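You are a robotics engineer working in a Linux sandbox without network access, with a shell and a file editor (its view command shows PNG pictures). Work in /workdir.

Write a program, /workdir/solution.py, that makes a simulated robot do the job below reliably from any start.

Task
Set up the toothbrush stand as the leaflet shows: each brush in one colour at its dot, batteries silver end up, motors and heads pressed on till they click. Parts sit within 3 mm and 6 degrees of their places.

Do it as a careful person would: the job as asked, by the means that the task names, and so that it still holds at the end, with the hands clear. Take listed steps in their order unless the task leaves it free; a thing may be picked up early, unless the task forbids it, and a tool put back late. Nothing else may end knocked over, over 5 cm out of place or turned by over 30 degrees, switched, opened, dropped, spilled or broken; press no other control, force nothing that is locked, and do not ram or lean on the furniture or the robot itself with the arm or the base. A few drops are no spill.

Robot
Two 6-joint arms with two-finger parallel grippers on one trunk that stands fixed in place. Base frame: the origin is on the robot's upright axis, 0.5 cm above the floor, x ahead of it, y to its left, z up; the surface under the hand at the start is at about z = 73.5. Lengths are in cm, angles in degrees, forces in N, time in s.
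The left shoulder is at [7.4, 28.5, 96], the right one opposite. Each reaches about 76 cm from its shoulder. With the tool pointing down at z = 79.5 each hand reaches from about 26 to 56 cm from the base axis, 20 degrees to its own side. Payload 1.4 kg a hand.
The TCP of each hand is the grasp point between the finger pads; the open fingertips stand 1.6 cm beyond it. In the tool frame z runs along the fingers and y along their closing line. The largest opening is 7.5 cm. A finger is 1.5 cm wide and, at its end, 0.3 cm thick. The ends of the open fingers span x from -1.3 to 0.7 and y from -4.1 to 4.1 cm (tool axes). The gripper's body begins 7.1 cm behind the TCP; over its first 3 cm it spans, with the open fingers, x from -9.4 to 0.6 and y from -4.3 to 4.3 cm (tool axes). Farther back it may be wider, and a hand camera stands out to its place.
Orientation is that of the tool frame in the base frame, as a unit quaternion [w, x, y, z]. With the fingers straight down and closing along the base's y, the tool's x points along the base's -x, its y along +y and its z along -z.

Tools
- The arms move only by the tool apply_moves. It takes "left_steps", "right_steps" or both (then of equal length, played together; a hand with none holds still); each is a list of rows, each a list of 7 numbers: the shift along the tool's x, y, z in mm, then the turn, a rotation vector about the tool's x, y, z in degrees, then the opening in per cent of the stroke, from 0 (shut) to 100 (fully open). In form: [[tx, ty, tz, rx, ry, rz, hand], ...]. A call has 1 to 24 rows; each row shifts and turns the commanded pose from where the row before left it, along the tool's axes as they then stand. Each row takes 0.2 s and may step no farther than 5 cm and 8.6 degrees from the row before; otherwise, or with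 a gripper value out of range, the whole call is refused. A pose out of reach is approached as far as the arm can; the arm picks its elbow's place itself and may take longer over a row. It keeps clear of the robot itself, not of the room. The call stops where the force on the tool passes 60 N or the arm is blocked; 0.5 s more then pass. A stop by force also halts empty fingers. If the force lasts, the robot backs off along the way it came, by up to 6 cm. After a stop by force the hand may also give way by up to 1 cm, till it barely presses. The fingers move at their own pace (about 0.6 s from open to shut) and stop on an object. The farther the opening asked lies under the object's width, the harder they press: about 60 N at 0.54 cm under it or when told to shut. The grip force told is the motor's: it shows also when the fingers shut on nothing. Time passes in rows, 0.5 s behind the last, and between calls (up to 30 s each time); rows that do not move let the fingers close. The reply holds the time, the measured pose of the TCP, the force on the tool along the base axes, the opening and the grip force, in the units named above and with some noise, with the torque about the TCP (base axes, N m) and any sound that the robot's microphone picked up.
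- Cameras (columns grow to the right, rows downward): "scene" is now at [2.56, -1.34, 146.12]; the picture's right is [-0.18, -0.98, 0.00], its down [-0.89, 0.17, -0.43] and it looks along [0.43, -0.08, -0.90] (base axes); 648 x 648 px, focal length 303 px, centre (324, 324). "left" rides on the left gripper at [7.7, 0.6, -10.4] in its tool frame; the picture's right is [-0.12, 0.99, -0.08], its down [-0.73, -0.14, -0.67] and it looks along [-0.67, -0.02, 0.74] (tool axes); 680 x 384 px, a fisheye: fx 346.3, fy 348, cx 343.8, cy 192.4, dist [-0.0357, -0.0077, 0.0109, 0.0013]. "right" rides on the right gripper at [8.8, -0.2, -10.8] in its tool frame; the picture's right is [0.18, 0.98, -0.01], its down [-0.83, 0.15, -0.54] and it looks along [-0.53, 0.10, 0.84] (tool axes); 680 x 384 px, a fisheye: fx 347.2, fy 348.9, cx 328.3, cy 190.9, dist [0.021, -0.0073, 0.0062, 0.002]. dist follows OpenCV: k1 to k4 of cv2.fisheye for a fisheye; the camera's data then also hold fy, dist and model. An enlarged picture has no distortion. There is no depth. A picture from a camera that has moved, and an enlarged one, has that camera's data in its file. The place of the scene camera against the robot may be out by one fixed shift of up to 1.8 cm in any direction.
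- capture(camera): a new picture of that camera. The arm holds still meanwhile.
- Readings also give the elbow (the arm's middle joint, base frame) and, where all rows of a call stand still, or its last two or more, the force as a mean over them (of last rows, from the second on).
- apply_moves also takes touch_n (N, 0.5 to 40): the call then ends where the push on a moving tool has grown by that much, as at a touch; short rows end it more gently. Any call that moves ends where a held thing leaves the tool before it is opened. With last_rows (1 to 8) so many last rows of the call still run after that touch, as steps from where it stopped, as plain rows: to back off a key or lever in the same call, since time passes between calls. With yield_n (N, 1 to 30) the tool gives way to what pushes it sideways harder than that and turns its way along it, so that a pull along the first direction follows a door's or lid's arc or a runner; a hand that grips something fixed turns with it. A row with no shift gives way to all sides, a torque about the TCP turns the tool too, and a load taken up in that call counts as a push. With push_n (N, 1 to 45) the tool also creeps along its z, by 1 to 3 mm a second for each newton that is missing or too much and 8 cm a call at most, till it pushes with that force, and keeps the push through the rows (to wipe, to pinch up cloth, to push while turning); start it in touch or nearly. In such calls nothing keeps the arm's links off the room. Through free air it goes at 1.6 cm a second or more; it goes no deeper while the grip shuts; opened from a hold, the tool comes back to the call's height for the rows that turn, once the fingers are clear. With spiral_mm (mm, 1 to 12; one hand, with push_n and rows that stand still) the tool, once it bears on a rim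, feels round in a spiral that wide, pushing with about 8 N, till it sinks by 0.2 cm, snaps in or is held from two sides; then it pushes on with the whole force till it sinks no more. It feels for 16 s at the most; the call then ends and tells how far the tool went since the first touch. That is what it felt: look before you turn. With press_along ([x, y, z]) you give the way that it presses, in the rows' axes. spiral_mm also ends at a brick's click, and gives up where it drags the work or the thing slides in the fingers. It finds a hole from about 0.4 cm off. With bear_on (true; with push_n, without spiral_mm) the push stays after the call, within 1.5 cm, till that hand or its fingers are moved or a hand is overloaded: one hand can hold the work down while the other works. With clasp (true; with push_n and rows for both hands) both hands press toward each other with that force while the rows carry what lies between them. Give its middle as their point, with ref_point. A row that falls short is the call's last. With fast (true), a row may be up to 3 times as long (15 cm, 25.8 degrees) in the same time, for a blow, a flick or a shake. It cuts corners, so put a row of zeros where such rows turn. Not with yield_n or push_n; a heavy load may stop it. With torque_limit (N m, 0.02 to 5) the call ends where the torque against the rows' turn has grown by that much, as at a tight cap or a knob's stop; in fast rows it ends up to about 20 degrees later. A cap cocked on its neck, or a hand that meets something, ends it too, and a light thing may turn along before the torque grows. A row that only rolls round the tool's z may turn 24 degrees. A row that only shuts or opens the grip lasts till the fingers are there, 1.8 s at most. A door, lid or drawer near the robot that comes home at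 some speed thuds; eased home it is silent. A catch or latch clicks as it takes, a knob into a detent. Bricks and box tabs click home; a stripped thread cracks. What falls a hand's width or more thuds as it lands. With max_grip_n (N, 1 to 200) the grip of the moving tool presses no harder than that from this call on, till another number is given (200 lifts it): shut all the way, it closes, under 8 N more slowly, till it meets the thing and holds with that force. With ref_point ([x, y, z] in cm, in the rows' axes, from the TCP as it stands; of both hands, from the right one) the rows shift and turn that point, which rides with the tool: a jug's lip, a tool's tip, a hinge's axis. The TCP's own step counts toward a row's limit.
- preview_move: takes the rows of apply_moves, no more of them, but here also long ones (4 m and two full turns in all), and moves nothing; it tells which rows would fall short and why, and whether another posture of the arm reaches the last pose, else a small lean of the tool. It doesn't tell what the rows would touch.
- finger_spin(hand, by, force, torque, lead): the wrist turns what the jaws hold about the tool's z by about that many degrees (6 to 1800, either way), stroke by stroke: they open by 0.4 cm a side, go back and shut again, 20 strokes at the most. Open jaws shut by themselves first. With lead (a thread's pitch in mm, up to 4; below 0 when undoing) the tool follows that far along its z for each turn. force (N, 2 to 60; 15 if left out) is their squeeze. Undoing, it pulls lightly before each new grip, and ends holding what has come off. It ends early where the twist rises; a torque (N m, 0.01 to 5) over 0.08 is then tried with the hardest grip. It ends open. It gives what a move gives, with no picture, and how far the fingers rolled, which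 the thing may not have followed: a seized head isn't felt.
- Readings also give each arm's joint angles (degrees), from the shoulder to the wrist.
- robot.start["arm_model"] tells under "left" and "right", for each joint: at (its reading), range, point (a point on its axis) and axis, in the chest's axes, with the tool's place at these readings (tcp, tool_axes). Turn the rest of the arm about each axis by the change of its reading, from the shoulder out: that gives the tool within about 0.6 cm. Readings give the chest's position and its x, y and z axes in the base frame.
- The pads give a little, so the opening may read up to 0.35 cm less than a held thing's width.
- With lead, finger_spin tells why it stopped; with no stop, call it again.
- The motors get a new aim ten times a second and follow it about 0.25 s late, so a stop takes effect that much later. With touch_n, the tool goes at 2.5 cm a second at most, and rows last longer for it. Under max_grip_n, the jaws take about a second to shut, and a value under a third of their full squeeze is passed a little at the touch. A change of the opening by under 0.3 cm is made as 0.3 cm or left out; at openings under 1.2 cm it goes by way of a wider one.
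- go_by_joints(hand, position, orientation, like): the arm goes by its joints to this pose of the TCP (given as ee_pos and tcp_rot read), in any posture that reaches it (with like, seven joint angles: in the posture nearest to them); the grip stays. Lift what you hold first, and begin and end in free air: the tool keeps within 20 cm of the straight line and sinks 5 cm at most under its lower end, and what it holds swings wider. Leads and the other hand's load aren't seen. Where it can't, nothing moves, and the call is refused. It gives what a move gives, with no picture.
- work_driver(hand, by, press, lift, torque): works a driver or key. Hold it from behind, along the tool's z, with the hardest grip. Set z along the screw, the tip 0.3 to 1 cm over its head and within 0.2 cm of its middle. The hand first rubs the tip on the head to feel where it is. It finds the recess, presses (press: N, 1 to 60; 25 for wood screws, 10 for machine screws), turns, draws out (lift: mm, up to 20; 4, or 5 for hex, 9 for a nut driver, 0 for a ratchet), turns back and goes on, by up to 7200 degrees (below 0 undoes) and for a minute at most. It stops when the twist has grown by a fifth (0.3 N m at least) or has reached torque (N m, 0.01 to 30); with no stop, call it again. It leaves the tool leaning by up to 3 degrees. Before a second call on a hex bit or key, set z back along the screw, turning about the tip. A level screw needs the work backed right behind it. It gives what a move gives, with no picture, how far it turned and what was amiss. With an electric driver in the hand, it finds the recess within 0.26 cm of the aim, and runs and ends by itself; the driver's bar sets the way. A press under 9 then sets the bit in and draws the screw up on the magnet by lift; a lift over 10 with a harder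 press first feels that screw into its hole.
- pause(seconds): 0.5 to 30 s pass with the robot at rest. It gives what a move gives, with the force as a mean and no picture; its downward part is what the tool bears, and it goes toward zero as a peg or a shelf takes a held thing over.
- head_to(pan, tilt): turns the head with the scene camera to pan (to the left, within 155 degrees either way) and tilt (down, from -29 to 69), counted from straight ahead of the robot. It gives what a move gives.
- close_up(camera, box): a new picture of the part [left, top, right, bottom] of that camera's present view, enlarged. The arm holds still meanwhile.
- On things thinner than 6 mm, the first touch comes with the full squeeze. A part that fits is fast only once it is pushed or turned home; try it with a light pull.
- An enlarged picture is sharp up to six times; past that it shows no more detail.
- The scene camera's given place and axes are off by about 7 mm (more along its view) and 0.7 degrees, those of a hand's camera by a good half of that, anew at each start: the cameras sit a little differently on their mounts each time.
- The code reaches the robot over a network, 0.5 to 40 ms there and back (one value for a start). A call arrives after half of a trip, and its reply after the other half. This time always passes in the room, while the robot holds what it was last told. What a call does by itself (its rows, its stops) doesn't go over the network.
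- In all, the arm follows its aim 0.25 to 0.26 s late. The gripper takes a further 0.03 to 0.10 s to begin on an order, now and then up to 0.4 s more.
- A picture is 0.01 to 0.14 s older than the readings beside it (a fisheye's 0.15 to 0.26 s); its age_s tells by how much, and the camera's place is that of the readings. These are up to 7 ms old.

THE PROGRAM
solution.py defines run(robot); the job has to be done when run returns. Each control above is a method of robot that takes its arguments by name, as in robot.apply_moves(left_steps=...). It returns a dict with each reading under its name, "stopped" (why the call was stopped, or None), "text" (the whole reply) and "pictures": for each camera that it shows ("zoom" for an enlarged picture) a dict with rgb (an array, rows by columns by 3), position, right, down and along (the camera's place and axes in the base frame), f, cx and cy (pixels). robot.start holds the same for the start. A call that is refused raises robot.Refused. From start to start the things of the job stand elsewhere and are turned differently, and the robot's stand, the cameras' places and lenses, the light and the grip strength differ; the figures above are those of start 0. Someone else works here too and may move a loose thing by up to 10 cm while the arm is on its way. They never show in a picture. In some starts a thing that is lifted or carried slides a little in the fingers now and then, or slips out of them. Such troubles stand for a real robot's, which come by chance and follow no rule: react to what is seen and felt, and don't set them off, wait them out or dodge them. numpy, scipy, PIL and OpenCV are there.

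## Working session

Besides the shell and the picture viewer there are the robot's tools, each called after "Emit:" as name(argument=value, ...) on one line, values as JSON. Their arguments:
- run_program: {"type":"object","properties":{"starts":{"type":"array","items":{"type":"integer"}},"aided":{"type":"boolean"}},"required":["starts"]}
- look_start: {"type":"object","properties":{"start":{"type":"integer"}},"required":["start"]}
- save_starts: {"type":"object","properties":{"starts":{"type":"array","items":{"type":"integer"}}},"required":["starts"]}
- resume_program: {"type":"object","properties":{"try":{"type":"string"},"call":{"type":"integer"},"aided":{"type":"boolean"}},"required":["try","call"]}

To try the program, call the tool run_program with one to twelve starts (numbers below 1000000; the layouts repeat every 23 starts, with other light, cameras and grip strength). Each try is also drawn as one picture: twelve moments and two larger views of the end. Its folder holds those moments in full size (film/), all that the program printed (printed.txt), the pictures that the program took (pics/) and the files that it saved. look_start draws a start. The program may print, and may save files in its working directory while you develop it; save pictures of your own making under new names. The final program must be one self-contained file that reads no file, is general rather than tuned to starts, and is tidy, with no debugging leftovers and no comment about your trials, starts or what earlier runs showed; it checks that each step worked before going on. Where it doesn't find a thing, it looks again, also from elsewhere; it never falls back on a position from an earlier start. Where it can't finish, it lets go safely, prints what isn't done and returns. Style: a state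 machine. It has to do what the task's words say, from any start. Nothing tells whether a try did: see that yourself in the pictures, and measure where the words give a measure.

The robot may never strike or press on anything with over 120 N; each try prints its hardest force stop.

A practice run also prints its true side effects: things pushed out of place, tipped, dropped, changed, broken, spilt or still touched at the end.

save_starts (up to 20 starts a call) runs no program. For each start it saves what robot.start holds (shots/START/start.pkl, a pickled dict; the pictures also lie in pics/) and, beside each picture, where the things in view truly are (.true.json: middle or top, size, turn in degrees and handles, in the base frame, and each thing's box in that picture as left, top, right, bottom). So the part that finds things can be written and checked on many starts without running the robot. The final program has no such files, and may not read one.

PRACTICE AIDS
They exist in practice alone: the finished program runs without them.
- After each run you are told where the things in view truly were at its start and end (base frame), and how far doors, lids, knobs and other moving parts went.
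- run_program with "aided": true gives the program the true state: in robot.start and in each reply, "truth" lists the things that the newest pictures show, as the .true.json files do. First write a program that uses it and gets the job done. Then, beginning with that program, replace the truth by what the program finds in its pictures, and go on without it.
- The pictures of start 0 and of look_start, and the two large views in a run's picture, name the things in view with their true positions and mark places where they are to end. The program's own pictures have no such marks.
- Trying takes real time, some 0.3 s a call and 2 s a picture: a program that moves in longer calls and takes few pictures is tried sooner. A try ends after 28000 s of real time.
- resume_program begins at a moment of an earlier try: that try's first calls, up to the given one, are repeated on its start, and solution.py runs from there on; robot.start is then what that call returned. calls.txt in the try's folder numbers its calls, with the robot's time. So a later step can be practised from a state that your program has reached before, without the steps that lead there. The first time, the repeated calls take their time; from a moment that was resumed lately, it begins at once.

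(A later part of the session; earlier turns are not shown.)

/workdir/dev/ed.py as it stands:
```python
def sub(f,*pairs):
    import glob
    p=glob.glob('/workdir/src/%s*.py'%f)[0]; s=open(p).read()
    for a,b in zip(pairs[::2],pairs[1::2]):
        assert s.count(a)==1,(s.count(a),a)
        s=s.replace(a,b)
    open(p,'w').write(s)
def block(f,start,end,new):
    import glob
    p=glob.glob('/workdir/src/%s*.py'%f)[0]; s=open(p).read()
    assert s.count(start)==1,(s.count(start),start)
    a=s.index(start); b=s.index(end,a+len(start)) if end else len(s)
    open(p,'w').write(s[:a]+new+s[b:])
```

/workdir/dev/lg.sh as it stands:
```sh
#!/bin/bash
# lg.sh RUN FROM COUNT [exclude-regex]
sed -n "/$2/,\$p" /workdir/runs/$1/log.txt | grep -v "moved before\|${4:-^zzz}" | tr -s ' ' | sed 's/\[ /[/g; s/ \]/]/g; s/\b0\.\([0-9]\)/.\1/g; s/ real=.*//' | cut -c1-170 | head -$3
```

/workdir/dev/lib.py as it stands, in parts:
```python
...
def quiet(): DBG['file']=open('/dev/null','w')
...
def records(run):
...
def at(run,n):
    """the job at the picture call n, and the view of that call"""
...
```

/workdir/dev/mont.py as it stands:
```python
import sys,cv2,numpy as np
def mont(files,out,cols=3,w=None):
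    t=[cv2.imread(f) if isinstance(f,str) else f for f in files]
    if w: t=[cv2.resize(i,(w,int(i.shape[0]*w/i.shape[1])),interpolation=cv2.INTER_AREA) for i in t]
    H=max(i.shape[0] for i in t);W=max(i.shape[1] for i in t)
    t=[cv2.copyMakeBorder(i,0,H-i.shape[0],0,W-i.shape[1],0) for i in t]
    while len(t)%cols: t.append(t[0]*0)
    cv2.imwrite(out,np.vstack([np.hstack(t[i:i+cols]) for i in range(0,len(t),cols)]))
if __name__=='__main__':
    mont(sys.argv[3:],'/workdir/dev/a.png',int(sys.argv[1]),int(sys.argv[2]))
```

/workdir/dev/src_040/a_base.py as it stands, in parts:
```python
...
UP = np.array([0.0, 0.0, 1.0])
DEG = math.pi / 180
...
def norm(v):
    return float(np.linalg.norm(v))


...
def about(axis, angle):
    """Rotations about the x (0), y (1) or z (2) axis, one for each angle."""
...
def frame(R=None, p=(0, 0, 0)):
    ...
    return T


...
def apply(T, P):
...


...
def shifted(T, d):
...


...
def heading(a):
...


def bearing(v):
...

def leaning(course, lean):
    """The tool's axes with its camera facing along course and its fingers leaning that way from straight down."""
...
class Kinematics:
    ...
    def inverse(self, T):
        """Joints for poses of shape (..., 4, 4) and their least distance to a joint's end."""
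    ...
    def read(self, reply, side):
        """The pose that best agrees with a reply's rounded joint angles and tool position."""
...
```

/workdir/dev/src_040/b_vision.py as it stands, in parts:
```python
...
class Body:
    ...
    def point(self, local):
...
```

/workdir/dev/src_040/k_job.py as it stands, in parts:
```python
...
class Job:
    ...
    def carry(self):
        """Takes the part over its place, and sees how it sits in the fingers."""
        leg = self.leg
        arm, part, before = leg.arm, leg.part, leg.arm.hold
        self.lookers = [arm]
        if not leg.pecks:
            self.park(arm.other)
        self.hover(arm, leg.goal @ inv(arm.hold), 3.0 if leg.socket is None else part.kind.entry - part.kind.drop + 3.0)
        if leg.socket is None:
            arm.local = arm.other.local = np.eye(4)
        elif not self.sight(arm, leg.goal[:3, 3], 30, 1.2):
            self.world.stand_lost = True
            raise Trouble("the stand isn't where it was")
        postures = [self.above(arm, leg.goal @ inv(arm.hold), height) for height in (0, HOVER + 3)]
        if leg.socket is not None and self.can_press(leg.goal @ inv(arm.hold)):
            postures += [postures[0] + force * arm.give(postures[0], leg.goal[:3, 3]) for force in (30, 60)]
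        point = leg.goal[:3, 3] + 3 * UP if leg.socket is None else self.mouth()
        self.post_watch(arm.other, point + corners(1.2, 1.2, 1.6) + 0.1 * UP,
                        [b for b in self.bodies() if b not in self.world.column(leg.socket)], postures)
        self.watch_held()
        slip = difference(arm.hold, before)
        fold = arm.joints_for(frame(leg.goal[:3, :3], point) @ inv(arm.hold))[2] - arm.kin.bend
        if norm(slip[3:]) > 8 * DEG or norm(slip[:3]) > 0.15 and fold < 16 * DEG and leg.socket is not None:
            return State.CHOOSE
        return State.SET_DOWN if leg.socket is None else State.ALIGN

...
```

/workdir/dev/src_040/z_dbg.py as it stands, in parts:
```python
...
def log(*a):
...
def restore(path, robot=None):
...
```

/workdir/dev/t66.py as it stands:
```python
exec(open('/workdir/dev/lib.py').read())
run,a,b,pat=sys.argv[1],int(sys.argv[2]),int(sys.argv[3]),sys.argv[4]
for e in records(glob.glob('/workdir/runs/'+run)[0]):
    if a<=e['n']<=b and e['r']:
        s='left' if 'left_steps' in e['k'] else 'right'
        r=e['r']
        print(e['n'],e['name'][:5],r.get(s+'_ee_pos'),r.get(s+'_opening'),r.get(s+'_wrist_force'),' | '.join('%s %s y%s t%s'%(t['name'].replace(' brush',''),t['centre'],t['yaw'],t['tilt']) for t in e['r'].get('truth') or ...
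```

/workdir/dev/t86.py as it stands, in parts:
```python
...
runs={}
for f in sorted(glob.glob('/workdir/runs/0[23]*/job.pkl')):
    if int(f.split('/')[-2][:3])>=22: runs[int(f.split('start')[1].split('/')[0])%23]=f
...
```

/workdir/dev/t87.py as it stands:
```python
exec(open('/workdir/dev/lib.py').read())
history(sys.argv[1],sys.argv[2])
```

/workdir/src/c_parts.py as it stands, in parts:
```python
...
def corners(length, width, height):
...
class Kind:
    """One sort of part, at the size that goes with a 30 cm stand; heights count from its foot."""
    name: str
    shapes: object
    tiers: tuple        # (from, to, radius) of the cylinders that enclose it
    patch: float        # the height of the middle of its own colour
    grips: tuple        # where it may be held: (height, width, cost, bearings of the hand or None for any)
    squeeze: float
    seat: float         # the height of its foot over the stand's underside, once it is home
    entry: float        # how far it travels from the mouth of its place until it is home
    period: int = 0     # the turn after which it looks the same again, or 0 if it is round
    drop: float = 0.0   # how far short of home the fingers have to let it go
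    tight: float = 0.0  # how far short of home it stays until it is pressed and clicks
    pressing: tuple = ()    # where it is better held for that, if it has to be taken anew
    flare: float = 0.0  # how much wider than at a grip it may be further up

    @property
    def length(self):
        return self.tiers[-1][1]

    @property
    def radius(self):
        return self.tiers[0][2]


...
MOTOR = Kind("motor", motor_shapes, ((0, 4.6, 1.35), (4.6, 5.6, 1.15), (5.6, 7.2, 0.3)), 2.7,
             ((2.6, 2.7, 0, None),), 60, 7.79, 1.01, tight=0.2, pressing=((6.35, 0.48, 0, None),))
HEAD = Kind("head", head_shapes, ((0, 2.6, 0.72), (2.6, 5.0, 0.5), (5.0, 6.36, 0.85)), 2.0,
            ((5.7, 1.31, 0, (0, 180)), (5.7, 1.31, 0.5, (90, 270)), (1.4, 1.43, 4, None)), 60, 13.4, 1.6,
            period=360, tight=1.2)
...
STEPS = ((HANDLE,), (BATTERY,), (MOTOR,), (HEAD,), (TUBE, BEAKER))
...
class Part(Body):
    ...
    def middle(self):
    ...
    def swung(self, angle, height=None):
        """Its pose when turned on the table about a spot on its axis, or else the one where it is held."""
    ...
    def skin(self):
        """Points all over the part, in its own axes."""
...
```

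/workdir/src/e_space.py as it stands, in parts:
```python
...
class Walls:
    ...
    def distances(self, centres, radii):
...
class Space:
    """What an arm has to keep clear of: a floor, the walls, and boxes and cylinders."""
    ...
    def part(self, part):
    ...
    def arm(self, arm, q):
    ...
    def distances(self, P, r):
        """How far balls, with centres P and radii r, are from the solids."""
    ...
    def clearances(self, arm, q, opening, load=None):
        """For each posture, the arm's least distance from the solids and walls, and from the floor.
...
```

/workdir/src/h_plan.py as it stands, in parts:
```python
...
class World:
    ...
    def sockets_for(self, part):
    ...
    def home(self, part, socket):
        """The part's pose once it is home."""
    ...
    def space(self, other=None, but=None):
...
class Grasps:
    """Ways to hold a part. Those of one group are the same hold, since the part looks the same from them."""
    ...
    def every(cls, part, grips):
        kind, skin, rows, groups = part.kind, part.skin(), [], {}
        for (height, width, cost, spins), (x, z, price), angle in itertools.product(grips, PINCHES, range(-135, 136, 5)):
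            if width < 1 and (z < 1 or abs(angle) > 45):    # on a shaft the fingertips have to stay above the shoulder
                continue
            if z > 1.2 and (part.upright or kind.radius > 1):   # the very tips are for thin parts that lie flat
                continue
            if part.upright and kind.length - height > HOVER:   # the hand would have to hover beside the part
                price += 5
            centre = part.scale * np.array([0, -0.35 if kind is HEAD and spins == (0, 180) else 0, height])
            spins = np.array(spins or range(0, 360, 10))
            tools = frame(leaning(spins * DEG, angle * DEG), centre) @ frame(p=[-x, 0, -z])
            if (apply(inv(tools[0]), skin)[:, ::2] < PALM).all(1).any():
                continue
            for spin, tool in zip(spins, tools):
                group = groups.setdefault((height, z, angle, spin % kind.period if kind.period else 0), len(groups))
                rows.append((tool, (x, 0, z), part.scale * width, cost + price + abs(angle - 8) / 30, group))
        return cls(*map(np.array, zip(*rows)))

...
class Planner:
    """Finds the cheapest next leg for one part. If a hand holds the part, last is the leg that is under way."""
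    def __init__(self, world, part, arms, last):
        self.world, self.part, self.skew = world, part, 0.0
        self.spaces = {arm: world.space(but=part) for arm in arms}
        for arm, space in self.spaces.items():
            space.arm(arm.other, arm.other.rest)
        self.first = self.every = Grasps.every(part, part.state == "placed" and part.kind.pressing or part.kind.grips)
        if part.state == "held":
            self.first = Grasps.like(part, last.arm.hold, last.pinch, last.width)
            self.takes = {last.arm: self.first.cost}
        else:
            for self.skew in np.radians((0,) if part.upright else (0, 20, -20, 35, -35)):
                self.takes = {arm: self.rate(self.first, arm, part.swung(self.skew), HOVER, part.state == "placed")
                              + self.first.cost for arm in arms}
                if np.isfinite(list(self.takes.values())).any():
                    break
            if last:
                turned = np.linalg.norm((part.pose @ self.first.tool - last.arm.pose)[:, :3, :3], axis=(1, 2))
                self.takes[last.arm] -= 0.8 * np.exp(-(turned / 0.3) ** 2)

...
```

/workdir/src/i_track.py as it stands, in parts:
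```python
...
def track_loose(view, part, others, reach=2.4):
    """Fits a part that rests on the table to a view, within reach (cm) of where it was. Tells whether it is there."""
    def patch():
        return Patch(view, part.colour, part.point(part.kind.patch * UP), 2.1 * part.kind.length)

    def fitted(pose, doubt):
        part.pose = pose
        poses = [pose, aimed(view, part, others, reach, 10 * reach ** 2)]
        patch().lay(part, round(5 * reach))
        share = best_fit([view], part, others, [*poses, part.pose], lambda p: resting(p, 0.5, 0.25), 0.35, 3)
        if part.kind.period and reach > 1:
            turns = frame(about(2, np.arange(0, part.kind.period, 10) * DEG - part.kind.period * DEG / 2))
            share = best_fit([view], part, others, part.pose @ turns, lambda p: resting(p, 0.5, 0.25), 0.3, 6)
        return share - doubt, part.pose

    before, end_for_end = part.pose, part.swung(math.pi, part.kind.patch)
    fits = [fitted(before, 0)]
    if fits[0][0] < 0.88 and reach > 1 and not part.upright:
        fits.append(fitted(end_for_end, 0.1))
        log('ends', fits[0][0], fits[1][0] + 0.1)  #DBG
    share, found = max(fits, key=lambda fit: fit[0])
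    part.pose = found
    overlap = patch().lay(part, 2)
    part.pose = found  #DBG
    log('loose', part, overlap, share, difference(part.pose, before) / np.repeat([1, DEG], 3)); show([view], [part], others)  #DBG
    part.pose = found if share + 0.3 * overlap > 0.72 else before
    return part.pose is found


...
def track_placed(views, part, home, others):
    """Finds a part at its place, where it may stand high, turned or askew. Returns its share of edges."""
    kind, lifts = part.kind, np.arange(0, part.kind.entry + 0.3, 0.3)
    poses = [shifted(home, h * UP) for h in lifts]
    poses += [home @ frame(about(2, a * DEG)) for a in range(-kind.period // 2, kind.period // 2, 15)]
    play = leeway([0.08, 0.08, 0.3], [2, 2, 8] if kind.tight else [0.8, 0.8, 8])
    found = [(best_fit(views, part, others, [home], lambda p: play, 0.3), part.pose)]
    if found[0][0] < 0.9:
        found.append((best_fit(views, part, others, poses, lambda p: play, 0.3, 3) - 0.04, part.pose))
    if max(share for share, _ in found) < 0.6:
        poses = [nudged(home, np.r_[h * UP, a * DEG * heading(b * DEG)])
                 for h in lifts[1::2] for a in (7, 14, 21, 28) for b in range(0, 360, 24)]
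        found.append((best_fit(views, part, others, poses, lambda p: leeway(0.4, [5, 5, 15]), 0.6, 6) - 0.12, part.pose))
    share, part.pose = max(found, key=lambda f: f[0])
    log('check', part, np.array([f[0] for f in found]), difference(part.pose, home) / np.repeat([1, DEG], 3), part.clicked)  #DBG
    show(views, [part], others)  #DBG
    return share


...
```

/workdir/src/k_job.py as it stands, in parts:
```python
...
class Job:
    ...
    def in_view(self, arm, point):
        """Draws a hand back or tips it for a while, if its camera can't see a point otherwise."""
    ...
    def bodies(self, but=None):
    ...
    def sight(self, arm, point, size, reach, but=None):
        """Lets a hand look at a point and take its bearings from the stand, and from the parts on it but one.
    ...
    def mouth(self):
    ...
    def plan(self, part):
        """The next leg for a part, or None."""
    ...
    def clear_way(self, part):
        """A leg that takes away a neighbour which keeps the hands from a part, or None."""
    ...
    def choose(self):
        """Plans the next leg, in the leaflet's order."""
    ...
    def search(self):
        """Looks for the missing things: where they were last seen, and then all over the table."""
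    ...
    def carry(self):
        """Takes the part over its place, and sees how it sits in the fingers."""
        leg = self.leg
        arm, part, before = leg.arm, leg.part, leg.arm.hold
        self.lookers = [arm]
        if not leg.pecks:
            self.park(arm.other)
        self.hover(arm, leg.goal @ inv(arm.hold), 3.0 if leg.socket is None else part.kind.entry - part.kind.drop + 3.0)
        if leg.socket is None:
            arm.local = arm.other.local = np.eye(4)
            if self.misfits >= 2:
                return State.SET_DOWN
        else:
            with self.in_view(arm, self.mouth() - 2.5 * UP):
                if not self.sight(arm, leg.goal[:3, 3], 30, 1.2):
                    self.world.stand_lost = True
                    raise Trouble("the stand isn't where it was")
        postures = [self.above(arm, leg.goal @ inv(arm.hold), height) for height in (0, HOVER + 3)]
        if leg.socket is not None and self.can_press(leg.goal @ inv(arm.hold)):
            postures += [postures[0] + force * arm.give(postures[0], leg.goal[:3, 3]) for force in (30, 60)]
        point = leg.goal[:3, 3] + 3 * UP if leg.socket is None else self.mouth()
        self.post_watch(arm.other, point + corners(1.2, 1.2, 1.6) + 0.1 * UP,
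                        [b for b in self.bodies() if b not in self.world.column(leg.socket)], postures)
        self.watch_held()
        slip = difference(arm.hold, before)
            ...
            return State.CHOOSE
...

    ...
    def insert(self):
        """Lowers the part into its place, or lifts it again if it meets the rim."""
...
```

```bash
cd /workdir; grep -B8 -A6 TROUBLE runs/043_start1025/log.txt | tr -s ' ' | cut -c1-200;  grep -B14 -A8 TROUBLE runs/043_start1020/log.txt | tr -s ' ' | grep -v "stand \|moved" | cut -c1-140; python3 dev/t87.py 043_start1020 tube | head -5
```

```text
[572] == RELEASE green motor t=914 real=950 MB=246/281
[576] == CHECK green motor t=920 real=954 MB=246/281
[577] loose green motor 0.79 0.92 [ 0.13 0.14 0.08 -0.23 -0.13 0.34]
[577] == CHOOSE green motor t=920 real=955 MB=238/281
[577] leg green motor right cost 2.33 g 15.00 0.70 skew 0.00 2 [45.91 -1.89 81. ]
[577] == APPROACH green motor t=920 real=956 MB=240/281
[578] REPLY None ['left hand out of reach, approached as far as the arm can: row 5 (row 5: the arm would meet the other arm; short by 0.5 cm and 0.0 degrees)']
[578] astray [ 39.5 -36.73 25.74 -1.01 30.92 14.61] [0. 0. 0. 0. 0. 0.] [-1.1 -0.1 -1.9]
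[578] TROUBLE the arm fell short
[578] == RECOVER green motor t=922 real=957 MB=240/281
[582] == CHOOSE green motor t=928 real=960 MB=240/281
[582] leg green motor right cost 2.38 g 15.00 0.70 skew 0.00 2 [45.91 -1.89 81. ]
[582] == APPROACH green motor t=928 real=961 MB=240/281
[582] tight route 3.20 2 [0.94 3.45] [5, 17]
[588] loose green motor 0.83 0.95 [-0.19 -0.24 -0.06 -0.06 -0.11 0.56]
[883] base [-0.01 0. 0. ] 176 208
[883] check green head [0.97] [ 0.02 -0.02 -0.01 -0.09 -0.09 -0.38] True
[883] == CHOOSE green head t=1301 real=1507 MB=240/282
[883] leg tube right cost 4.28 g 45.00 0.30 skew 0.00 4 [ 37.35 -13.16 75.92]
[883] == APPROACH tube t=1301 real=1508 MB=240/282
[892] loose tube 0.77 0.91 [-0.46 -0.06 -0.34 0.05 0.27 0.86]
[894] == GRASP tube t=1329 real=1523 MB=240/282
[896] poise 1 [3, 4] [-0.07 0.05] 1.55 fold 40.60
[897] dipped [-0.18 0.07 0.54] 1.99 [ 0.69 0.63 -0.07]
[898] dipped [-0.34 0.02 -0.13] 1.89 [ 0.66 0.06 -0.02]
[899] loose tube 0.76 0.48 [ 0.24 -0.89 -0.09 -0.03 -0.33 -2.75]
[899] TROUBLE the tube isn't where it was
[899] == RECOVER tube t=1335 real=1528 MB=240/282
[902] == CHOOSE tube t=1340 real=1531 MB=240/282
[902] == SEARCH tube t=1340 real=1531 MB=240/282
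[906] creep 7.50 [ 0.01 -0.26 0.41 -0.35 -0.01 -0.01] [-0.47 -1.87 0.4 -0.41 0.6 0.73]
[912] census tube 0.32 [56.41 -1.86 79.89] True True
[912] == CHOOSE tube t=1361 real=1544 MB=240/282
[912] leg tube right cost 7.25 g 45.00 0.30 skew 0.00 4 [ 37.35 -13.16 75.92]
[912] == APPROACH tube t=1361 real=1544 MB=240/282
--
[1030] == INSERT beaker t=1546 real=1724 MB=240/282
[1031] dipped [-0.13 -0.17 0.04] 1.15 [ 1.92 0.06 -0.32]
[1033] held beaker [0.99 0.97] [-0.16 0.03 0.16 -0.04 -0.65 0.09]
[1033] seen at [-0.04 -0.15 -0.62] True
[1034] sunk [ 0.09 0.02 -0.08] tilt [-0.36 -0.17] [-2.17 -5.77 4.04]
[1034] == RELEASE beaker t=1552 real=1736 MB=240/282
[1037] == CHECK beaker t=1558 real=1741 MB=240/282
[1039] check beaker [0.73 0.73] [-0.03 0.05 1.33 0.28 0.13 -0.02] False
[1039] TROUBLE the beaker isn't home yet
[1039] == RECOVER beaker t=1558 real=1744 MB=240/282
[1042] == CHOOSE beaker t=1563 real=1746 MB=240/282
[1042] leg beaker left cost 1.25 g 0.00 0.30 skew 0.00 3 [37.31 9.1 75.92]
[1042] == APPROACH beaker t=1563 real=1747 MB=240/282
[1049] loose beaker 0.90 0.79 [-0.46 -0.23 -0.18 0.06 -0.31 -5.38]
[1049] == GRASP beaker t=1580 real=1756 MB=240/282
[1053] poise 3 [3, 4] [-0.04 0.06] 0.73 fold 83.71
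[1054] dipped [ 0.07 -0.04 0.35] 1.77 [ 0.62 0.02 -0.09]
0 teal toothpaste tube [57.4, -2.2, 79.6] 80.0 0 [74.1, 85.0]
934 teal toothpaste tube [57.2, -2.4, 81.6] 79.0 1 [76.1, 87.2]
935 teal toothpaste tube [38.4, -13.5, 89.2] 89.0 2 [83.6, 94.7]
936 teal toothpaste tube [38.7, -13.4, 85.4] 89.0 1 [79.9, 91.0]
938 teal toothpaste tube [38.9, -16.8, 85.6] 89.0 25 [79.7, 91.6]
```

```bash
cd /workdir; dev/lg.sh 043_start1023 '^\[480\] leg' 26 | cut -c1-130; python3 dev/t66.py 043_start1023 483 490 'red brush motor' | cut -c1-140; dev/lg.sh 043_start1020 '^\[912\] leg' 48 'poise \|stand \|dipped\|creep' | cut -c1-130;  python3 dev/t66.py 043_start1020 934 946 'tube' | cut -c1-140;  python3 dev/t87.py 043_start1020 beaker | tail -22 | cut -c1-90
```

```text
[480] leg red motor left cost 18.85 g 130.00 1.10 skew .00 None [38.74 17.82 76.04]
[480] == APPROACH red motor t=727
[485] loose red motor .89 .94 [-.13 .48 -.03 .26 .25 .38]
[485] == GRASP red motor t=746
[487] poise 1 [3, 4] [.04 .01] 1.59 fold 43.75
[488] dipped [.17 -.11 .39] 1.50 [1.38 -.08 -.08]
[489] dipped [.11 -.14 .23] 1.72 [.16 .01 -.01]
[490] loose red motor .55 .34 [2.96 -3.38 .51 1.32 1.37 2.91]
[490] TROUBLE the red motor isn't where it was
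[490] == RECOVER red motor t=753
[493] == CHOOSE red motor t=758
[493] == SEARCH red motor t=758
[503] census red motor 1.26 [72.72 6.45 76.04] False True
[503] == CHOOSE red motor t=780
[503] leg green motor left cost 9.13 g -40.00 1.10 skew .00 None [36. 4. 74.78]
[503] == APPROACH green motor t=780
[507] loose green motor .86 .96 [.12 -.08 .13 -.34 -.18 -.22]
[507] == GRASP green motor t=796
[509] poise 1 [3, 4] [-.09 .04] .99 fold 109.59
[510] dipped [-.05 -.06 .18] 1.27 [1.24 .05 -.13]
[511] loose green motor .61 .90 [.09 .3 .05 -.09 -.05 .28]
[511] grasp miss [.27 .28 -.11] gap 5.71
[513] poise 2 [3, 4] [-.04 .01] -.05 fold 109.56
[514] loose green motor .57 .88 [-.04 .01 .09 -.08 -.05 -.07]
[514] grasp miss [-.12 .02 -.08] gap 5.71
[514] poise 0 [.03 -.02] -.14 fold 109.56
483 apply [65.46, 13.29, 85.22] 5.72 [1.2, -0.7, 2.4] red motor [66.2, 12.5, 76.0] y-47.0 t90
484 go_by [26.67, -31.73, 97.33] 5.72 [2.6, 2.5, 1.8] red motor [66.2, 12.5, 76.0] y-29.0 t90
485 close None None None red motor [66.2, 12.5, 76.0] y18.0 t90
486 apply [65.62, 13.71, 78.92] 5.72 [-0.3, 0.7, 2.3] red motor [72.5, 5.9, 76.1] y43.0 t90
487 apply [65.72, 13.49, 79.21] 5.72 [-6.0, 1.0, 0.6] red motor [72.5, 5.9, 76.1] y43.0 t90
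488 apply [65.34, 13.46, 77.85] 5.72 [-5.9, 0.6, 1.9] red motor [72.5, 5.9, 76.1] y43.0 t90
489 apply [65.29, 13.43, 77.68] 5.72 [-5.2, 0.7, 1.9] red motor [72.5, 5.9, 76.1] y43.0 t90
490 close None None None red motor [72.5, 5.9, 76.1] y43.0 t90
[912] leg tube right cost 7.25 g 45.00 .30 skew .00 4 [37.35 -13.16 75.92]
[912] == APPROACH tube t=1361
[917] loose tube .72 .93 [-.05 .17 .09 .28 -.56 -1.69]
[919] == GRASP tube t=1373
[924] loose tube .69 .93 [-.31 .16 -.04 .33 .09 7.23]
[924] grasp miss [.05 .42 .23] gap 4.97
[929] loose tube .76 .87 [.19 -.02 .11 .09 .06 -7.31]
[929] grasp miss [-.1 -.23 -.09] gap 4.97
[933] closed 1.36 1.37 7.40
[934] == CARRY tube t=1390
[948] watch 2 1.00 .87 32.00
[950] held tube [.84 .81] [.05 -.13 .35 .8 .2 .05]
[950] == ALIGN tube t=1423
[961] held tube [.85 .61] [.04 .05 -.02 -.14 -.26 -.07]
[961] poised [-.12 .06] .59 tilt [-.91 .28]
[964] held tube [.84 .75] [-.04 -.01 -.02 .04 -.07 .05]
[964] poised [-.02 .03] .60 tilt [-1.09 .32]
[964] == INSERT tube t=1436
[967] held tube [.8 .64 .8] [.08 -.15 -.06 .68 .64 -.93]
[967] seen at [-0. -.08 -.6] True
[968] sunk [.14 .44 .04] tilt [-.57 -.62] [-.99 -.47 4.53]
[968] == RELEASE tube t=1443
[971] == CHECK tube t=1448
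[973] check tube [.87 .83] [-.01 -.02 .01 -.17 .19 -.52] False
[973] == CHOOSE tube t=1448
[973] leg beaker right cost 6.29 g 70.00 .70 skew .00 3 [37.31 9.1 75.92]
[973] == APPROACH beaker t=1448
[983] loose beaker .95 .90 [-.6 .1 0. .23 -.52 1.2]
[986] == GRASP beaker t=1481
[992] loose beaker .90 .78 [.03 .44 -.01 -0. .2 1.98]
[992] grasp miss [-.16 .32 .23] gap 7.50
[998] loose beaker .93 .83 [.25 -.02 .1 -.04 .12 -.01]
[998] grasp miss [-.29 -.19 .18] gap 7.50
[1001] closed 5.38 5.36 25.80
[1002] == CARRY beaker t=1499
[1015] watch 2 1.00 .99 32.00
[1017] held beaker [.8 .76 .77] [-.04 .1 -.27 -.51 1.11 .81]
[1017] == ALIGN beaker t=1530
[1024] held beaker [.77 .71 .83] [.26 .11 -.05 -.21 -.03 .37]
[1024] poised [-.18 .22] .14 tilt [.5 -1.06]
[1030] held beaker [.77 .75 .75] [-.07 -.03 -.01 -.01 -.15 -.02]
[1030] poised [-.04 -.02] .76 tilt [-.53 -1.28]
[1030] == INSERT beaker t=1546
[1033] held beaker [.99 .97] [-.16 .03 .16 -.04 -.65 .09]
[1033] seen at [-.04 -.15 -.62] True
[1034] sunk [.09 .02 -.08] tilt [-.36 -.17] [-2.17 -5.77 4.04]
[1034] == RELEASE beaker t=1552
[1037] == CHECK beaker t=1558
934 apply [57.26, -1.77, 85.02] 1.36 [-0.7, 0.7, -4.4] teal toothpaste tube [57.2, -2.4, 81.6] y79.0 t1
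935 apply [38.61, -13.22, 92.03] 1.36 [0.0, -0.2, 1.1] teal toothpaste tube [38.4, -13.5, 89.2] y89.0 t2
936 apply [38.83, -13.12, 88.3] 1.36 [1.0, 0.1, 2.8] teal toothpaste tube [38.7, -13.4, 85.4] y89.0 t1
937 go_by [38.85, -13.15, 88.3] 1.36 [0.4, 0.4, 1.2] teal toothpaste tube [38.7, -13.4, 85.4] y89.0 t1
938 apply [39.08, -15.25, 88.56] 1.36 [1.4, -1.6, 2.0] teal toothpaste tube [38.9, -16.8, 85.6] y89.0 t25
939 apply [39.09, -15.25, 88.56] 1.36 [0.9, -1.5, 1.8] teal toothpaste tube [38.9, -16.8, 85.6] y89.0 t25
940 go_by [39.04, -15.1, 88.55] 1.36 [0.7, -1.3, 1.7] teal toothpaste tube [38.8, -16.7, 85.6] y89.0 t25
941 close None None None teal toothpaste tube [38.8, -16.7, 85.6] y89.0 t25
942 apply [38.59, -13.04, 88.38] 1.23 [0.0, -0.4, 2.6] teal toothpaste tube [38.5, -13.3, 85.2] y89.0 t1
943 apply [38.59, -13.04, 88.38] 1.23 [1.3, -0.6, 1.0] teal toothpaste tube [38.5, -13.3, 85.2] y89.0 t1
944 go_by [38.66, -13.0, 88.29] 1.23 [-0.1, -1.3, 1.9] teal toothpaste tube [38.6, -13.3, 85.1] y89.0 t1
945 apply [25.01, -12.2, 110.16] 5.73 [3.1, -8.3, 6.2] teal toothpaste tube [38.6, -13.3, 85.1] y89.0 t1
946 apply [21.33, -11.83, 89.79] 5.73 [0.4, -1.1, 3.3] teal toothpaste tube [38.6, -13.3, 85.1] y89.0 t1
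1003 yellow rinsing beaker [55.3, 3.0, 97.6] -179.0 14 [93.0, 102.1]
1004 yellow rinsing beaker [38.8, 8.5, 83.5] 175.0 2 [79.3, 87.7]
1007 yellow rinsing beaker [30.7, 8.8, 83.3] 175.0 32 [78.4, 88.3]
1010 yellow rinsing beaker [38.2, 8.5, 83.1] 176.0 3 [78.9, 87.4]
1018 yellow rinsing beaker [38.7, 8.7, 81.3] 176.0 1 [77.2, 85.4]
1019 yellow rinsing beaker [38.8, 9.0, 81.5] 176.0 2 [77.4, 85.7]
1020 yellow rinsing beaker [38.6, 8.7, 81.2] 176.0 1 [77.1, 85.3]
1022 yellow rinsing beaker [38.6, 8.9, 81.1] 177.0 1 [77.0, 85.3]
1025 yellow rinsing beaker [38.6, 9.0, 81.5] 177.0 1 [77.4, 85.7]
1026 yellow rinsing beaker [38.7, 9.0, 81.7] 177.0 2 [77.5, 85.8]
1031 yellow rinsing beaker [38.6, 8.5, 80.3] 176.0 0 [76.2, 84.4]
1034 yellow rinsing beaker [38.7, 8.7, 79.7] 177.0 0 [75.6, 83.7]
1061 yellow rinsing beaker [38.6, 8.7, 82.0] 177.0 1 [77.9, 86.1]
1062 yellow rinsing beaker [38.9, 8.7, 86.2] -179.0 1 [82.1, 90.4]
1063 yellow rinsing beaker [39.1, 8.6, 83.3] -179.0 2 [79.1, 87.4]
1066 yellow rinsing beaker [39.1, 8.6, 83.1] -179.0 2 [79.0, 87.3]
1071 yellow rinsing beaker [39.0, 8.3, 81.4] -179.0 1 [77.2, 85.5]
1072 yellow rinsing beaker [39.1, 8.5, 81.3] -179.0 1 [77.2, 85.5]
1073 yellow rinsing beaker [39.2, 8.7, 81.3] -179.0 1 [77.2, 85.4]
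1078 yellow rinsing beaker [39.0, 8.6, 81.3] -179.0 1 [77.2, 85.4]
1086 yellow rinsing beaker [38.7, 8.7, 80.2] -179.0 1 [76.1, 84.3]
1089 yellow rinsing beaker [38.7, 8.6, 79.7] -179.0 1 [75.6, 83.8]
```

```bash
cd /workdir; cat > dev/t103.py <<'E'
exec(open('/workdir/dev/lib.py').read())
job=restore('/workdir/runs/043_start1023/ck/ck_579.pkl'); w=job.world
p=[p for p in w.parts if str(p)=='red motor'][0]; arm=job.arms[0]
print(p.middle,p.axis,w.table,arm.kin.base,norm((p.middle-arm.kin.base)[:2]),bearing(p.middle-arm.kin.base)/DEG, bearing(p.axis)/DEG, arm.kin.upper,arm.kin.fore,arm.kin.link,arm.kin.tool,arm.kin.offset)
sp=Space(w.table,w.walls)
for z in (1.4,2.6):
  for roll in (0,20,40,60,90,115):
    out=[]
    for lean in range(30,91,10):
        R=leaning(0,lean*DEG)@about(2,roll*DEG); r=np.arange(50,85,.25)
        T=frame(R,np.c_[arm.kin.base[0]+r,0*r+arm.kin.base[1],0*r+w.table+z])@frame(p=[0,0,-1.2])
        q,room=arm.kin.inverse(T); ok=room>5*DEG
        out.append('%d:%.1f(%.1f)'%(lean,r[ok].max(),sp.clearances(arm,q[ok][-1:],3.7 if z<2 else 0)[1][0]) if ok.any() else '-')
    print(z,roll,*out)
print(w.leaflet[0].point(corners(0,1,0))[::2])
E
python3 dev/t103.py; python3 dev/mont.py 1 1100 runs/043_start1023/film.png
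```

```text
[72.72  6.45 76.04] [ 0.69 -0.72 -0.  ] 74.77946307052459 [ 6.01 30.   96.  ] 70.7439344428712 -19.443756956236207 -45.989194946726585 26.401259439655533 25.22867614441947 7.398654019119494 [ 4.39 -0.   16.63] 2.001449474755733
1.4 0 30:61.8(0.8) 40:66.0(0.8) 50:69.8(0.7) 60:72.8(-1.9) 70:75.0(-4.5) 80:76.0(-7.0) 90:76.0(-9.3)
1.4 20 30:62.0(0.5) 40:66.2(0.4) 50:69.8(0.3) 60:72.8(-1.2) 70:75.0(-3.8) 80:76.0(-6.2) 90:76.0(-8.5)
1.4 40 30:62.8(0.2) 40:66.8(0.0) 50:70.2(-0.1) 60:73.0(-0.3) 70:75.0(-2.1) 80:76.0(-4.5) 90:75.8(-6.7)
1.4 60 30:63.8(0.1) 40:67.5(-0.2) 50:71.0(-0.4) 60:73.5(-0.6) 70:75.2(-0.7) 80:75.8(-2.0) 90:75.2(-4.2)
1.4 90 30:65.5(0.0) 40:69.2(-0.2) 50:72.2(-0.4) 60:74.2(-0.6) 70:75.5(-1.2) 80:75.5(-2.5) 90:74.2(-3.8)
1.4 115 30:56.5(0.0) 40:53.5(-0.3) - - - - -
2.6 0 30:61.8(2.0) 40:66.0(2.0) 50:69.8(1.9) 60:72.8(-0.7) 70:75.0(-3.3) 80:76.2(-5.8) 90:76.5(-8.1)
2.6 20 30:62.0(2.0) 40:66.0(2.0) 50:69.8(1.9) 60:73.0(-0.0) 70:75.0(-2.6) 80:76.2(-5.0) 90:76.2(-7.3)
2.6 40 30:62.5(2.0) 40:66.8(2.0) 50:70.2(2.0) 60:73.2(1.5) 70:75.2(-0.9) 80:76.2(-3.3) 90:76.0(-5.5)
2.6 60 30:63.5(2.1) 40:67.5(2.0) 50:71.0(2.0) 60:73.8(2.0) 70:75.5(1.4) 80:76.0(-0.8) 90:75.5(-3.0)
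2.6 90 30:65.5(2.2) 40:69.2(2.2) 50:72.2(2.2) 60:74.5(2.2) 70:75.8(1.0) 80:75.8(-0.7) 90:74.8(-2.5)
2.6 115 30:56.5(2.0) 40:53.5(2.0) - - - - -
[[ 58.17 -50.27  74.78]
 [ 61.99  -6.64  74.78]
 [ 58.17 -50.27  74.78]
 [ 61.99  -6.64  74.78]]
```

View /workdir/dev/a.png

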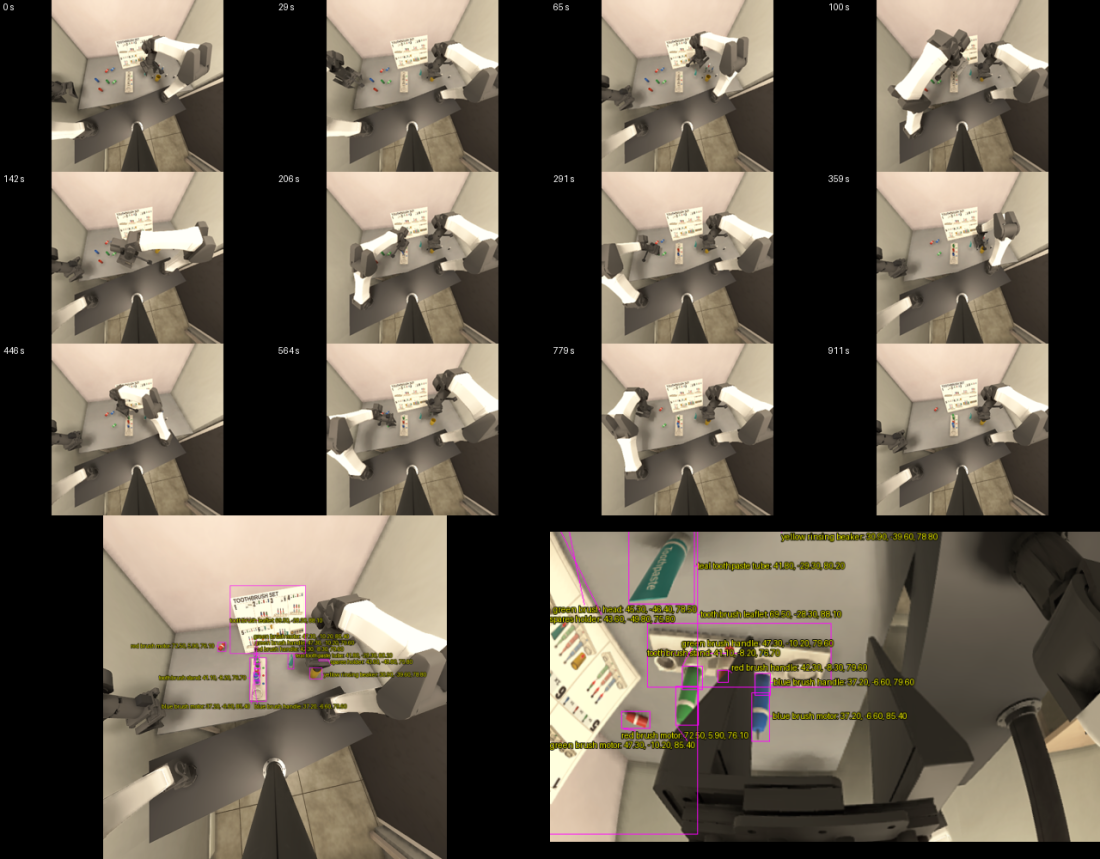

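```bash
cd /workdir; cat dev/t98.py; cat > dev/t104.py <<'E'
exec(open('/workdir/dev/lib.py').read())
for d in sorted(glob.glob('/workdir/runs/0[234]*_start*')):
    if not os.path.exists(d+'/log.txt') or not os.path.exists(d+'/job.pkl'): continue
    txt=open(d+'/log.txt').read()
    ms=re.findall(r'== (APPROACH|GRASP) .*\n(?:(?!.*==).*\n)*?\[(\d+)\] TROUBLE the (.*) isn.t where',txt)
    if not ms: continue
    L=records(d)
    for st,n,name in ms[:2]:
        n=int(n); pat='.*'.join(name.split())
        if name=='battery': continue
        h=[(e['n'],t['centre'],t['yaw'],t['tilt']) for e in L if e['r'] and n-14<e['n']<n+12 for t in e['r'].get('truth') or [] if re.search(pat,t['name']) and 'centre' in t]
        if h and norm(np.subtract(h[0][1],h[-1][1]))>1: print(d[14:],st,n,name,h[0][1:],h[-1][1:],'%.1f'%norm(np.subtract(h[0][1],h[-1][1])))
E
python3 dev/t104.py
```

```text
import os
os.environ['OMP_NUM_THREADS']=os.environ['OPENBLAS_NUM_THREADS']='1'
exec(open('/workdir/dev/lib.py').read())
quiet()
runs=sorted(r for r in glob.glob('/workdir/runs/03[3468]_*') if os.path.exists(r+'/ck'))
def make(seed):
    rng=np.random.default_rng(seed); run=runs[seed%len(runs)]
    n=re.search(r'\[(\d+)\] == APPROACH',open(run+'/log.txt').read())[1]
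    job=restore(run+'/ck/ck_%s.pkl'%n); w=job.world; job.leg=None
    for a in job.arms: a.reading=a.aim=a.kin.forward(a.rest)
    kinds={k.name:k for k in (HANDLE,BATTERY,MOTOR,HEAD,TUBE,BEAKER)}
    job.inspected=True
    ps=[p for p in w.parts if p.kind is not HEAD and p.state=='loose']
    spots=[p.middle[:2] for p in ps]
    for p in ps: p.state='missing'
    for p,i in zip(ps,rng.permutation(len(ps))):
        for k in range(200):
            xy=spots[i]+rng.normal(0,1+k*.05,2); yaw=rng.uniform(0,6.28)
            p.pose=lying(p,np.r_[xy,w.table+p.scale*p.kind.radius],yaw) if p.kind is MOTOR and rng.random()<.85 else frame(about(2,yaw),np.r_[xy,w.table])
            P=apply(p.pose,p.skin())
            if w.space().distances(P,np.zeros(len(P))).min()>2 and min(norm(xy-a.kin.base[:2]) for a in job.arms)<max(60,min(norm(spots[i]-a.kin.base[:2]) for a in job.arms)): break
        p.state='loose'; p.legs=0
    if rng.random()<.25: w.stand.pose=w.stand.pose@frame(about(2,math.pi))
    return run,job
if __name__=='__main__':
  for seed in range(*map(int,sys.argv[1:4])):
    run,job=make(seed); w=job.world; out=[]; t=time.time()
    for p in w.parts: p.sought=9
    while True:
        s=job.choose()
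        if s is State.CHOOSE: out.append('DARE'); continue
        if s is not State.APPROACH: break
        leg=job.leg; p=leg.part
        if leg.cost>20 or p.kind is TUBE and leg.width>2: out.append('%s:%.0f/w%.1f'%(p,leg.cost,leg.width))
        p.pose=leg.goal if leg.socket is None else w.home(p,leg.socket)
        if leg.socket is not None:
            p.socket=leg.socket
            if p.kind.tight and not job.can_press(leg.goal@leg.grasp):
                p.state='placed'; out.append('amend %s %s'%(p,bool(job.plan(p))))
            p.state='home'; w.walls.daring=0
    print(seed,run[-13:],'legs',sum(p.legs for p in w.parts),'LEFT' if any(p.state!='home' for p in w.parts) else 'ok',[(str(p),p.state,p.pose is not None and p.middle.round()) for p in w.parts if p.state!='home'][:3],out,'%.0fs'%(time.time()-t),flush=True)
024_start40 APPROACH 946 beaker ([34.9, -44.3, 77.8], -47.0, 0) ([30.4, -35.4, 77.8], -46.0, 0) 10.0
028_start101 GRASP 1441 green head ([45.3, -22.5, 75.1], -59.0, 87) ([46.9, -22.0, 75.1], -57.0, 87) 1.7
029_start35 APPROACH 411 red motor ([31.6, -3.9, 77.7], 17.0, 86) ([29.5, 3.2, 74.4], -161.0, 90) 8.1
033_start50 APPROACH 328 blue motor ([52.0, 47.9, 74.3], 29.0, 90) ([50.4, 53.4, 74.3], -4.0, 90) 5.7
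034_start132 APPROACH 492 red motor ([59.3, 0.4, 75.0], -73.0, 90) ([51.2, -2.1, 75.0], 152.0, 90) 8.5
034_start45 GRASP 926 beaker ([33.7, 59.4, 77.5], -155.0, 0) ([41.8, 62.8, 77.5], -152.0, 0) 8.8
034_start81 GRASP 829 tube ([56.0, 42.8, 78.7], 6.0, 7) ([55.9, 36.4, 74.7], 25.0, 88) 7.5
038_start1011 APPROACH 459 red motor ([38.3, 40.1, 74.6], -97.0, 90) ([33.4, 46.9, 74.6], 9.0, 90) 8.4
043_start1023 GRASP 490 red motor ([66.2, 12.5, 76.0], -47.0, 90) ([72.5, 5.9, 76.1], 43.0, 90) 9.1
```

```bash
cd /workdir; cat > dev/t105.py <<'E'
import os
os.environ['OMP_NUM_THREADS']=os.environ['OPENBLAS_NUM_THREADS']='1'
exec(open('/workdir/dev/lib.py').read())
quiet()
runs=sorted(r for r in glob.glob('/workdir/runs/0[34][0368]_*') if os.path.exists(r+'/job.pkl') and r[14:17]>'034')
def make(seed):
    rng=np.random.default_rng(seed); run=runs[seed%len(runs)]
    n=re.search(r'\[(\d+)\] == APPROACH',open(run+'/log.txt').read())[1]
    job=restore(run+'/ck/ck_%s.pkl'%n); w=job.world; job.leg=None
    ps=[p for p in w.parts if p.kind is not HEAD and p.state=='loose']
    p=ps[rng.integers(len(ps))]
    for step in STEPS:
        if p.kind in step: break
        for o in w.parts:
            if o.kind in step: o.socket=w.sockets_for(o)[0]; o.pose=w.home(o,o.socket); o.state='home'; o.scale=w.stand.scale
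    p0=p.pose
    for k in range(100):
        p.pose=p0; p.pose=shifted(p.swung(rng.uniform(-1,1)*(2 if p.kind is MOTOR else .2)),rng.uniform(5,10)*heading(rng.uniform(0,6.28)))
        P=apply(p.pose,p.skin())
        if w.space(but=p).distances(P,np.zeros(len(P))).min()>1.5 and P[:,0].min()>17: break
    return run,job,p
if __name__=='__main__':
  cnt={}
  for seed in range(*map(int,sys.argv[1:4])):
    run,job,p=make(seed); w=job.world
    for w.walls.daring in (0,2,4):
        pl=Planner(w,p,job.arms,None)
        ok=np.isfinite(list(pl.takes.values())).any()
        if ok: break
    c=cnt.setdefault(p.kind.name,[0,0]); c[0]+=1; c[1]+=not ok
    if not ok:
        a=min(job.arms,key=lambda a:norm(p.middle-a.kin.base)); d=p.middle-a.kin.base
        print(seed,run[-13:],p,p.middle.round(),'r %.0f'%norm(d[:2]),'ang %.0f'%((bearing(p.axis)-bearing(d))/DEG%360) if not p.upright else 'up','clear' if job.clear_way(p) else '',flush=True)
  print(cnt)
E
(python3 dev/t105.py 0 1000 2 > /tmp/a.txt &  python3 dev/t105.py 1 1000 2 > /tmp/b.txt; wait); cat /tmp/a.txt /tmp/b.txt | cut -c1-150
```

```text
94 043_start1024 blue handle [78. 49. 77.] r 74 up 
576 036_start1001 blue handle [78. 50. 77.] r 75 up 
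992 036_start1001 blue handle [77. 51. 77.] r 74 up 
{'tube': [48, 0], 'battery': [141, 0], 'handle': [143, 3], 'motor': [126, 0], 'beaker': [42, 0]}
13 038_start1011 tube [80. 10. 79.] r 76 up 
37 036_start1006 blue motor [72. -1. 75.] r 72 ang 213 
89 043_start1017 tube [ 86. -13.  80.] r 81 up 
243 040_start1017 tube [ 85. -18.  80.] r 80 up 
389 036_start1006 blue motor [74.  2. 75.] r 73 ang 203 
421 036_start1006 blue motor [68. -2. 75.] r 68 ang 158 clear
637 043_start1023 blue motor [74.  6. 76.] r 72 ang 255 
645 036_start1006 blue motor [70.  5. 75.] r 68 ang 277 
665 043_start1017 tube [ 84. -10.  80.] r 80 up 
795 043_start1020 battery [61. -2. 77.] r 62 up clear
{'motor': [146, 5], 'battery': [140, 1], 'beaker': [58, 0], 'handle': [109, 0], 'tube': [47, 4]}
```

```bash
cd /workdir; cat > dev/t106.py <<'E'
__name__='x'
exec(open('/workdir/dev/t105.py').read())
jobs=[]
job=restore('/workdir/runs/043_start1023/ck/ck_579.pkl'); jobs.append((job,[p for p in job.world.parts if str(p)=='red motor'][0]))
jobs+=[make(s)[1:] for s in (37,389,421,637,645)]
g0=MOTOR.grips
for job,p in jobs:
  for extra in ((),((0.9,2.7,3,None),(4.3,2.55,3,None))):
    MOTOR.grips=g0+extra; w=job.world; out=[]
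    for w.walls.daring in (0,1,2,4):
        leg=job.plan(p); out.append(leg and (round(leg.cost),round(apply(leg.grasp,leg.pinch)[2],1),round(leg.skew/DEG)))
    print(p.middle.round(),out)
E
python3 dev/t106.py
```

```text
[73.  6. 76.] [None, None, None, None]
[73.  6. 76.] [None, None, None, None]
[72. -1. 75.] [None, None, None, None]
[72. -1. 75.] [None, None, None, None]
[74.  2. 75.] [None, None, None, None]
[74.  2. 75.] [None, None, None, None]
[68. -2. 75.] [None, None, None, None]
[68. -2. 75.] [(13, np.float64(4.1), 0), (13, np.float64(4.1), 0), (13, np.float64(4.1), 0), (13, np.float64(4.1), 0)]
[74.  6. 76.] [None, None, None, None]
[74.  6. 76.] [None, None, None, None]
[70.  5. 75.] [None, None, None, None]
[70.  5. 75.] [None, None, None, None]
```

```bash
cd /workdir; sed -i 's/range(-135, 136, 5)/range(-140, 141, 5)/' src/h_plan.py; sed -i 's/((0.9,2.7,3,None),(4.3,2.55,3,None))/((0.7,2.7,3,None),(4.3,2.55,3,None),(6.5,.48,3,None))/' dev/t106.py; python3 dev/t106.py
```

```text
[73.  6. 76.] [(26, np.float64(2.4), 20), (26, np.float64(2.4), 20), (26, np.float64(2.4), 20), (26, np.float64(2.4), 20)]
[73.  6. 76.] [(25, np.float64(0.7), 0), (25, np.float64(0.7), 0), (25, np.float64(0.7), 0), (25, np.float64(0.7), 0)]
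[72. -1. 75.] [None, None, None, None]
[72. -1. 75.] [(16, np.float64(6.2), 0), (16, np.float64(6.2), 0), (16, np.float64(6.2), 0), (16, np.float64(6.2), 0)]
[74.  2. 75.] [None, None, None, None]
[74.  2. 75.] [(16, np.float64(6.2), -35), (16, np.float64(6.2), -35), (16, np.float64(6.2), -35), (16, np.float64(6.2), -35)]
[68. -2. 75.] [None, None, None, None]
[68. -2. 75.] [(12, np.float64(6.2), 0), (12, np.float64(6.2), 0), (12, np.float64(6.2), 0), (12, np.float64(6.2), 0)]
[74.  6. 76.] [None, None, None, None]
[74.  6. 76.] [None, None, None, None]
[70.  5. 75.] [None, None, None, None]
[70.  5. 75.] [(14, np.float64(6.2), -20), (14, np.float64(6.2), -20), (14, np.float64(6.2), -20), (14, np.float64(6.2), -20)]
```

```bash
cd /workdir; cat > dev/p33.py <<'E'
import sys; sys.path.insert(0,'/workdir/dev')
from ed import *
sub('c_','''    flare: float = 0.0 ''','''    ends: tuple = ()        # where else it may be held, if it lies too far off
    flare: float = 0.0 ''','''tight=0.2, pressing=((6.35, 0.48, 0, None),))''','''tight=0.2, pressing=((6.35, 0.48, 0, None),),
             ends=((0.8, 2.7, 0, None), (6.35, 0.48, 0, None)))''')
sub('h_','''            for self.skew in np.radians((0,) if part.upright else (0, 20, -20, 35, -35)):
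''','''            tries = [(self.every, skew * DEG) for skew in (0, 20, -20, 35, -35)]
            tries += [(Grasps.every(part, [end]), 0.0) for end in part.kind.ends]
            for self.first, self.skew in tries[:1] if part.upright else tries:
''')
sub('i_','lambda p: play, 0.3, 3) - 0.04, part.pose))','lambda p: play, 0.3, 3) - (0.04 if kind.period else 0.08),\n                      part.pose))',
'''    if fits[0][0] < 0.88 and reach > 1 and not part.upright:
''','''    if fits[0][0] < 0.6 and reach < 1:
        part.pose = before
        return track_loose(view, part, others)
    if fits[0][0] < 0.88 and reach > 1 and not part.upright:
''')
sub('k_','''        else:
            with self.in_view(arm, self.mouth() - 2.5 * UP):''','''        elif not self.sight(arm, leg.goal[:3, 3], 30, 1.2):
            with self.in_view(arm, self.mouth() - 3.5 * UP):''')
E
python3 dev/p33.py; python3 - <<'E'
exec(open('/workdir/dev/lib.py').read())
job,v=at('043_start1020',899); print(track_loose(v,job.leg.part,job.bodies(job.leg.part),.9))
job=restore('/workdir/runs/043_start1023/ck/ck_579.pkl'); print(job.choose())
E
grep "tube" runs/043_start1017/log.txt | tail -12 | tr -s ' ' | cut -c1-130; python3 dev/t87.py 043_start1017 tube | tail -5
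```

```text
[0] loose tube 0.77 0.84 [ 0.49  0.19  0.26 -0.1  -0.92  1.72]
True
[0] leg red motor left cost 25.95 g 140.00 1.10 skew 0.35 None [40.   20.51 76.04]
State.APPROACH
[928] held tube [0.58 0.48 0.52 0.68] [ 0.4 0.02 -0.38 3.76 -0.13 1.07]
[928] == ALIGN tube t=1407 real=1534 MB=231/265
[934] held tube [0.85 0.53] [-0.06 0. 0.03 3.18 0.68 0.75]
[944] held tube [0.86 0.56] [-0.05 0.01 0.06 0.79 0.04 0.3 ]
[947] held tube [0.86 0.62] [ 0.02 0.01 0.04 -0.14 0.03 0.08]
[947] == INSERT tube t=1430 real=1561 MB=231/265
[951] held tube [0.83 0.61] [-0.06 0.01 0.18 0.23 -2.19 0.45]
[952] == RELEASE tube t=1438 real=1576 MB=231/265
[955] == CHECK tube t=1443 real=1582 MB=231/265
[957] check tube [0.98] [ 0.03 -0.05 -0.07 0.36 -0.41 2.12] False
[957] == CHOOSE tube t=1443 real=1586 MB=231/265
[1030] check tube [0.9] [ 0.05 -0.05 0.01 -0.32 -0.18 4.31] False
931 teal toothpaste tube [39.8, 4.2, 84.1] -81.0 1 [78.6, 89.5]
936 teal toothpaste tube [39.9, 4.4, 84.2] -81.0 2 [78.8, 89.7]
948 teal toothpaste tube [39.7, 4.0, 82.6] -81.0 0 [77.2, 88.1]
949 teal toothpaste tube [39.7, 4.0, 82.2] -81.0 1 [76.7, 87.6]
952 teal toothpaste tube [39.8, 4.1, 81.6] -75.0 0 [76.2, 87.0]
```

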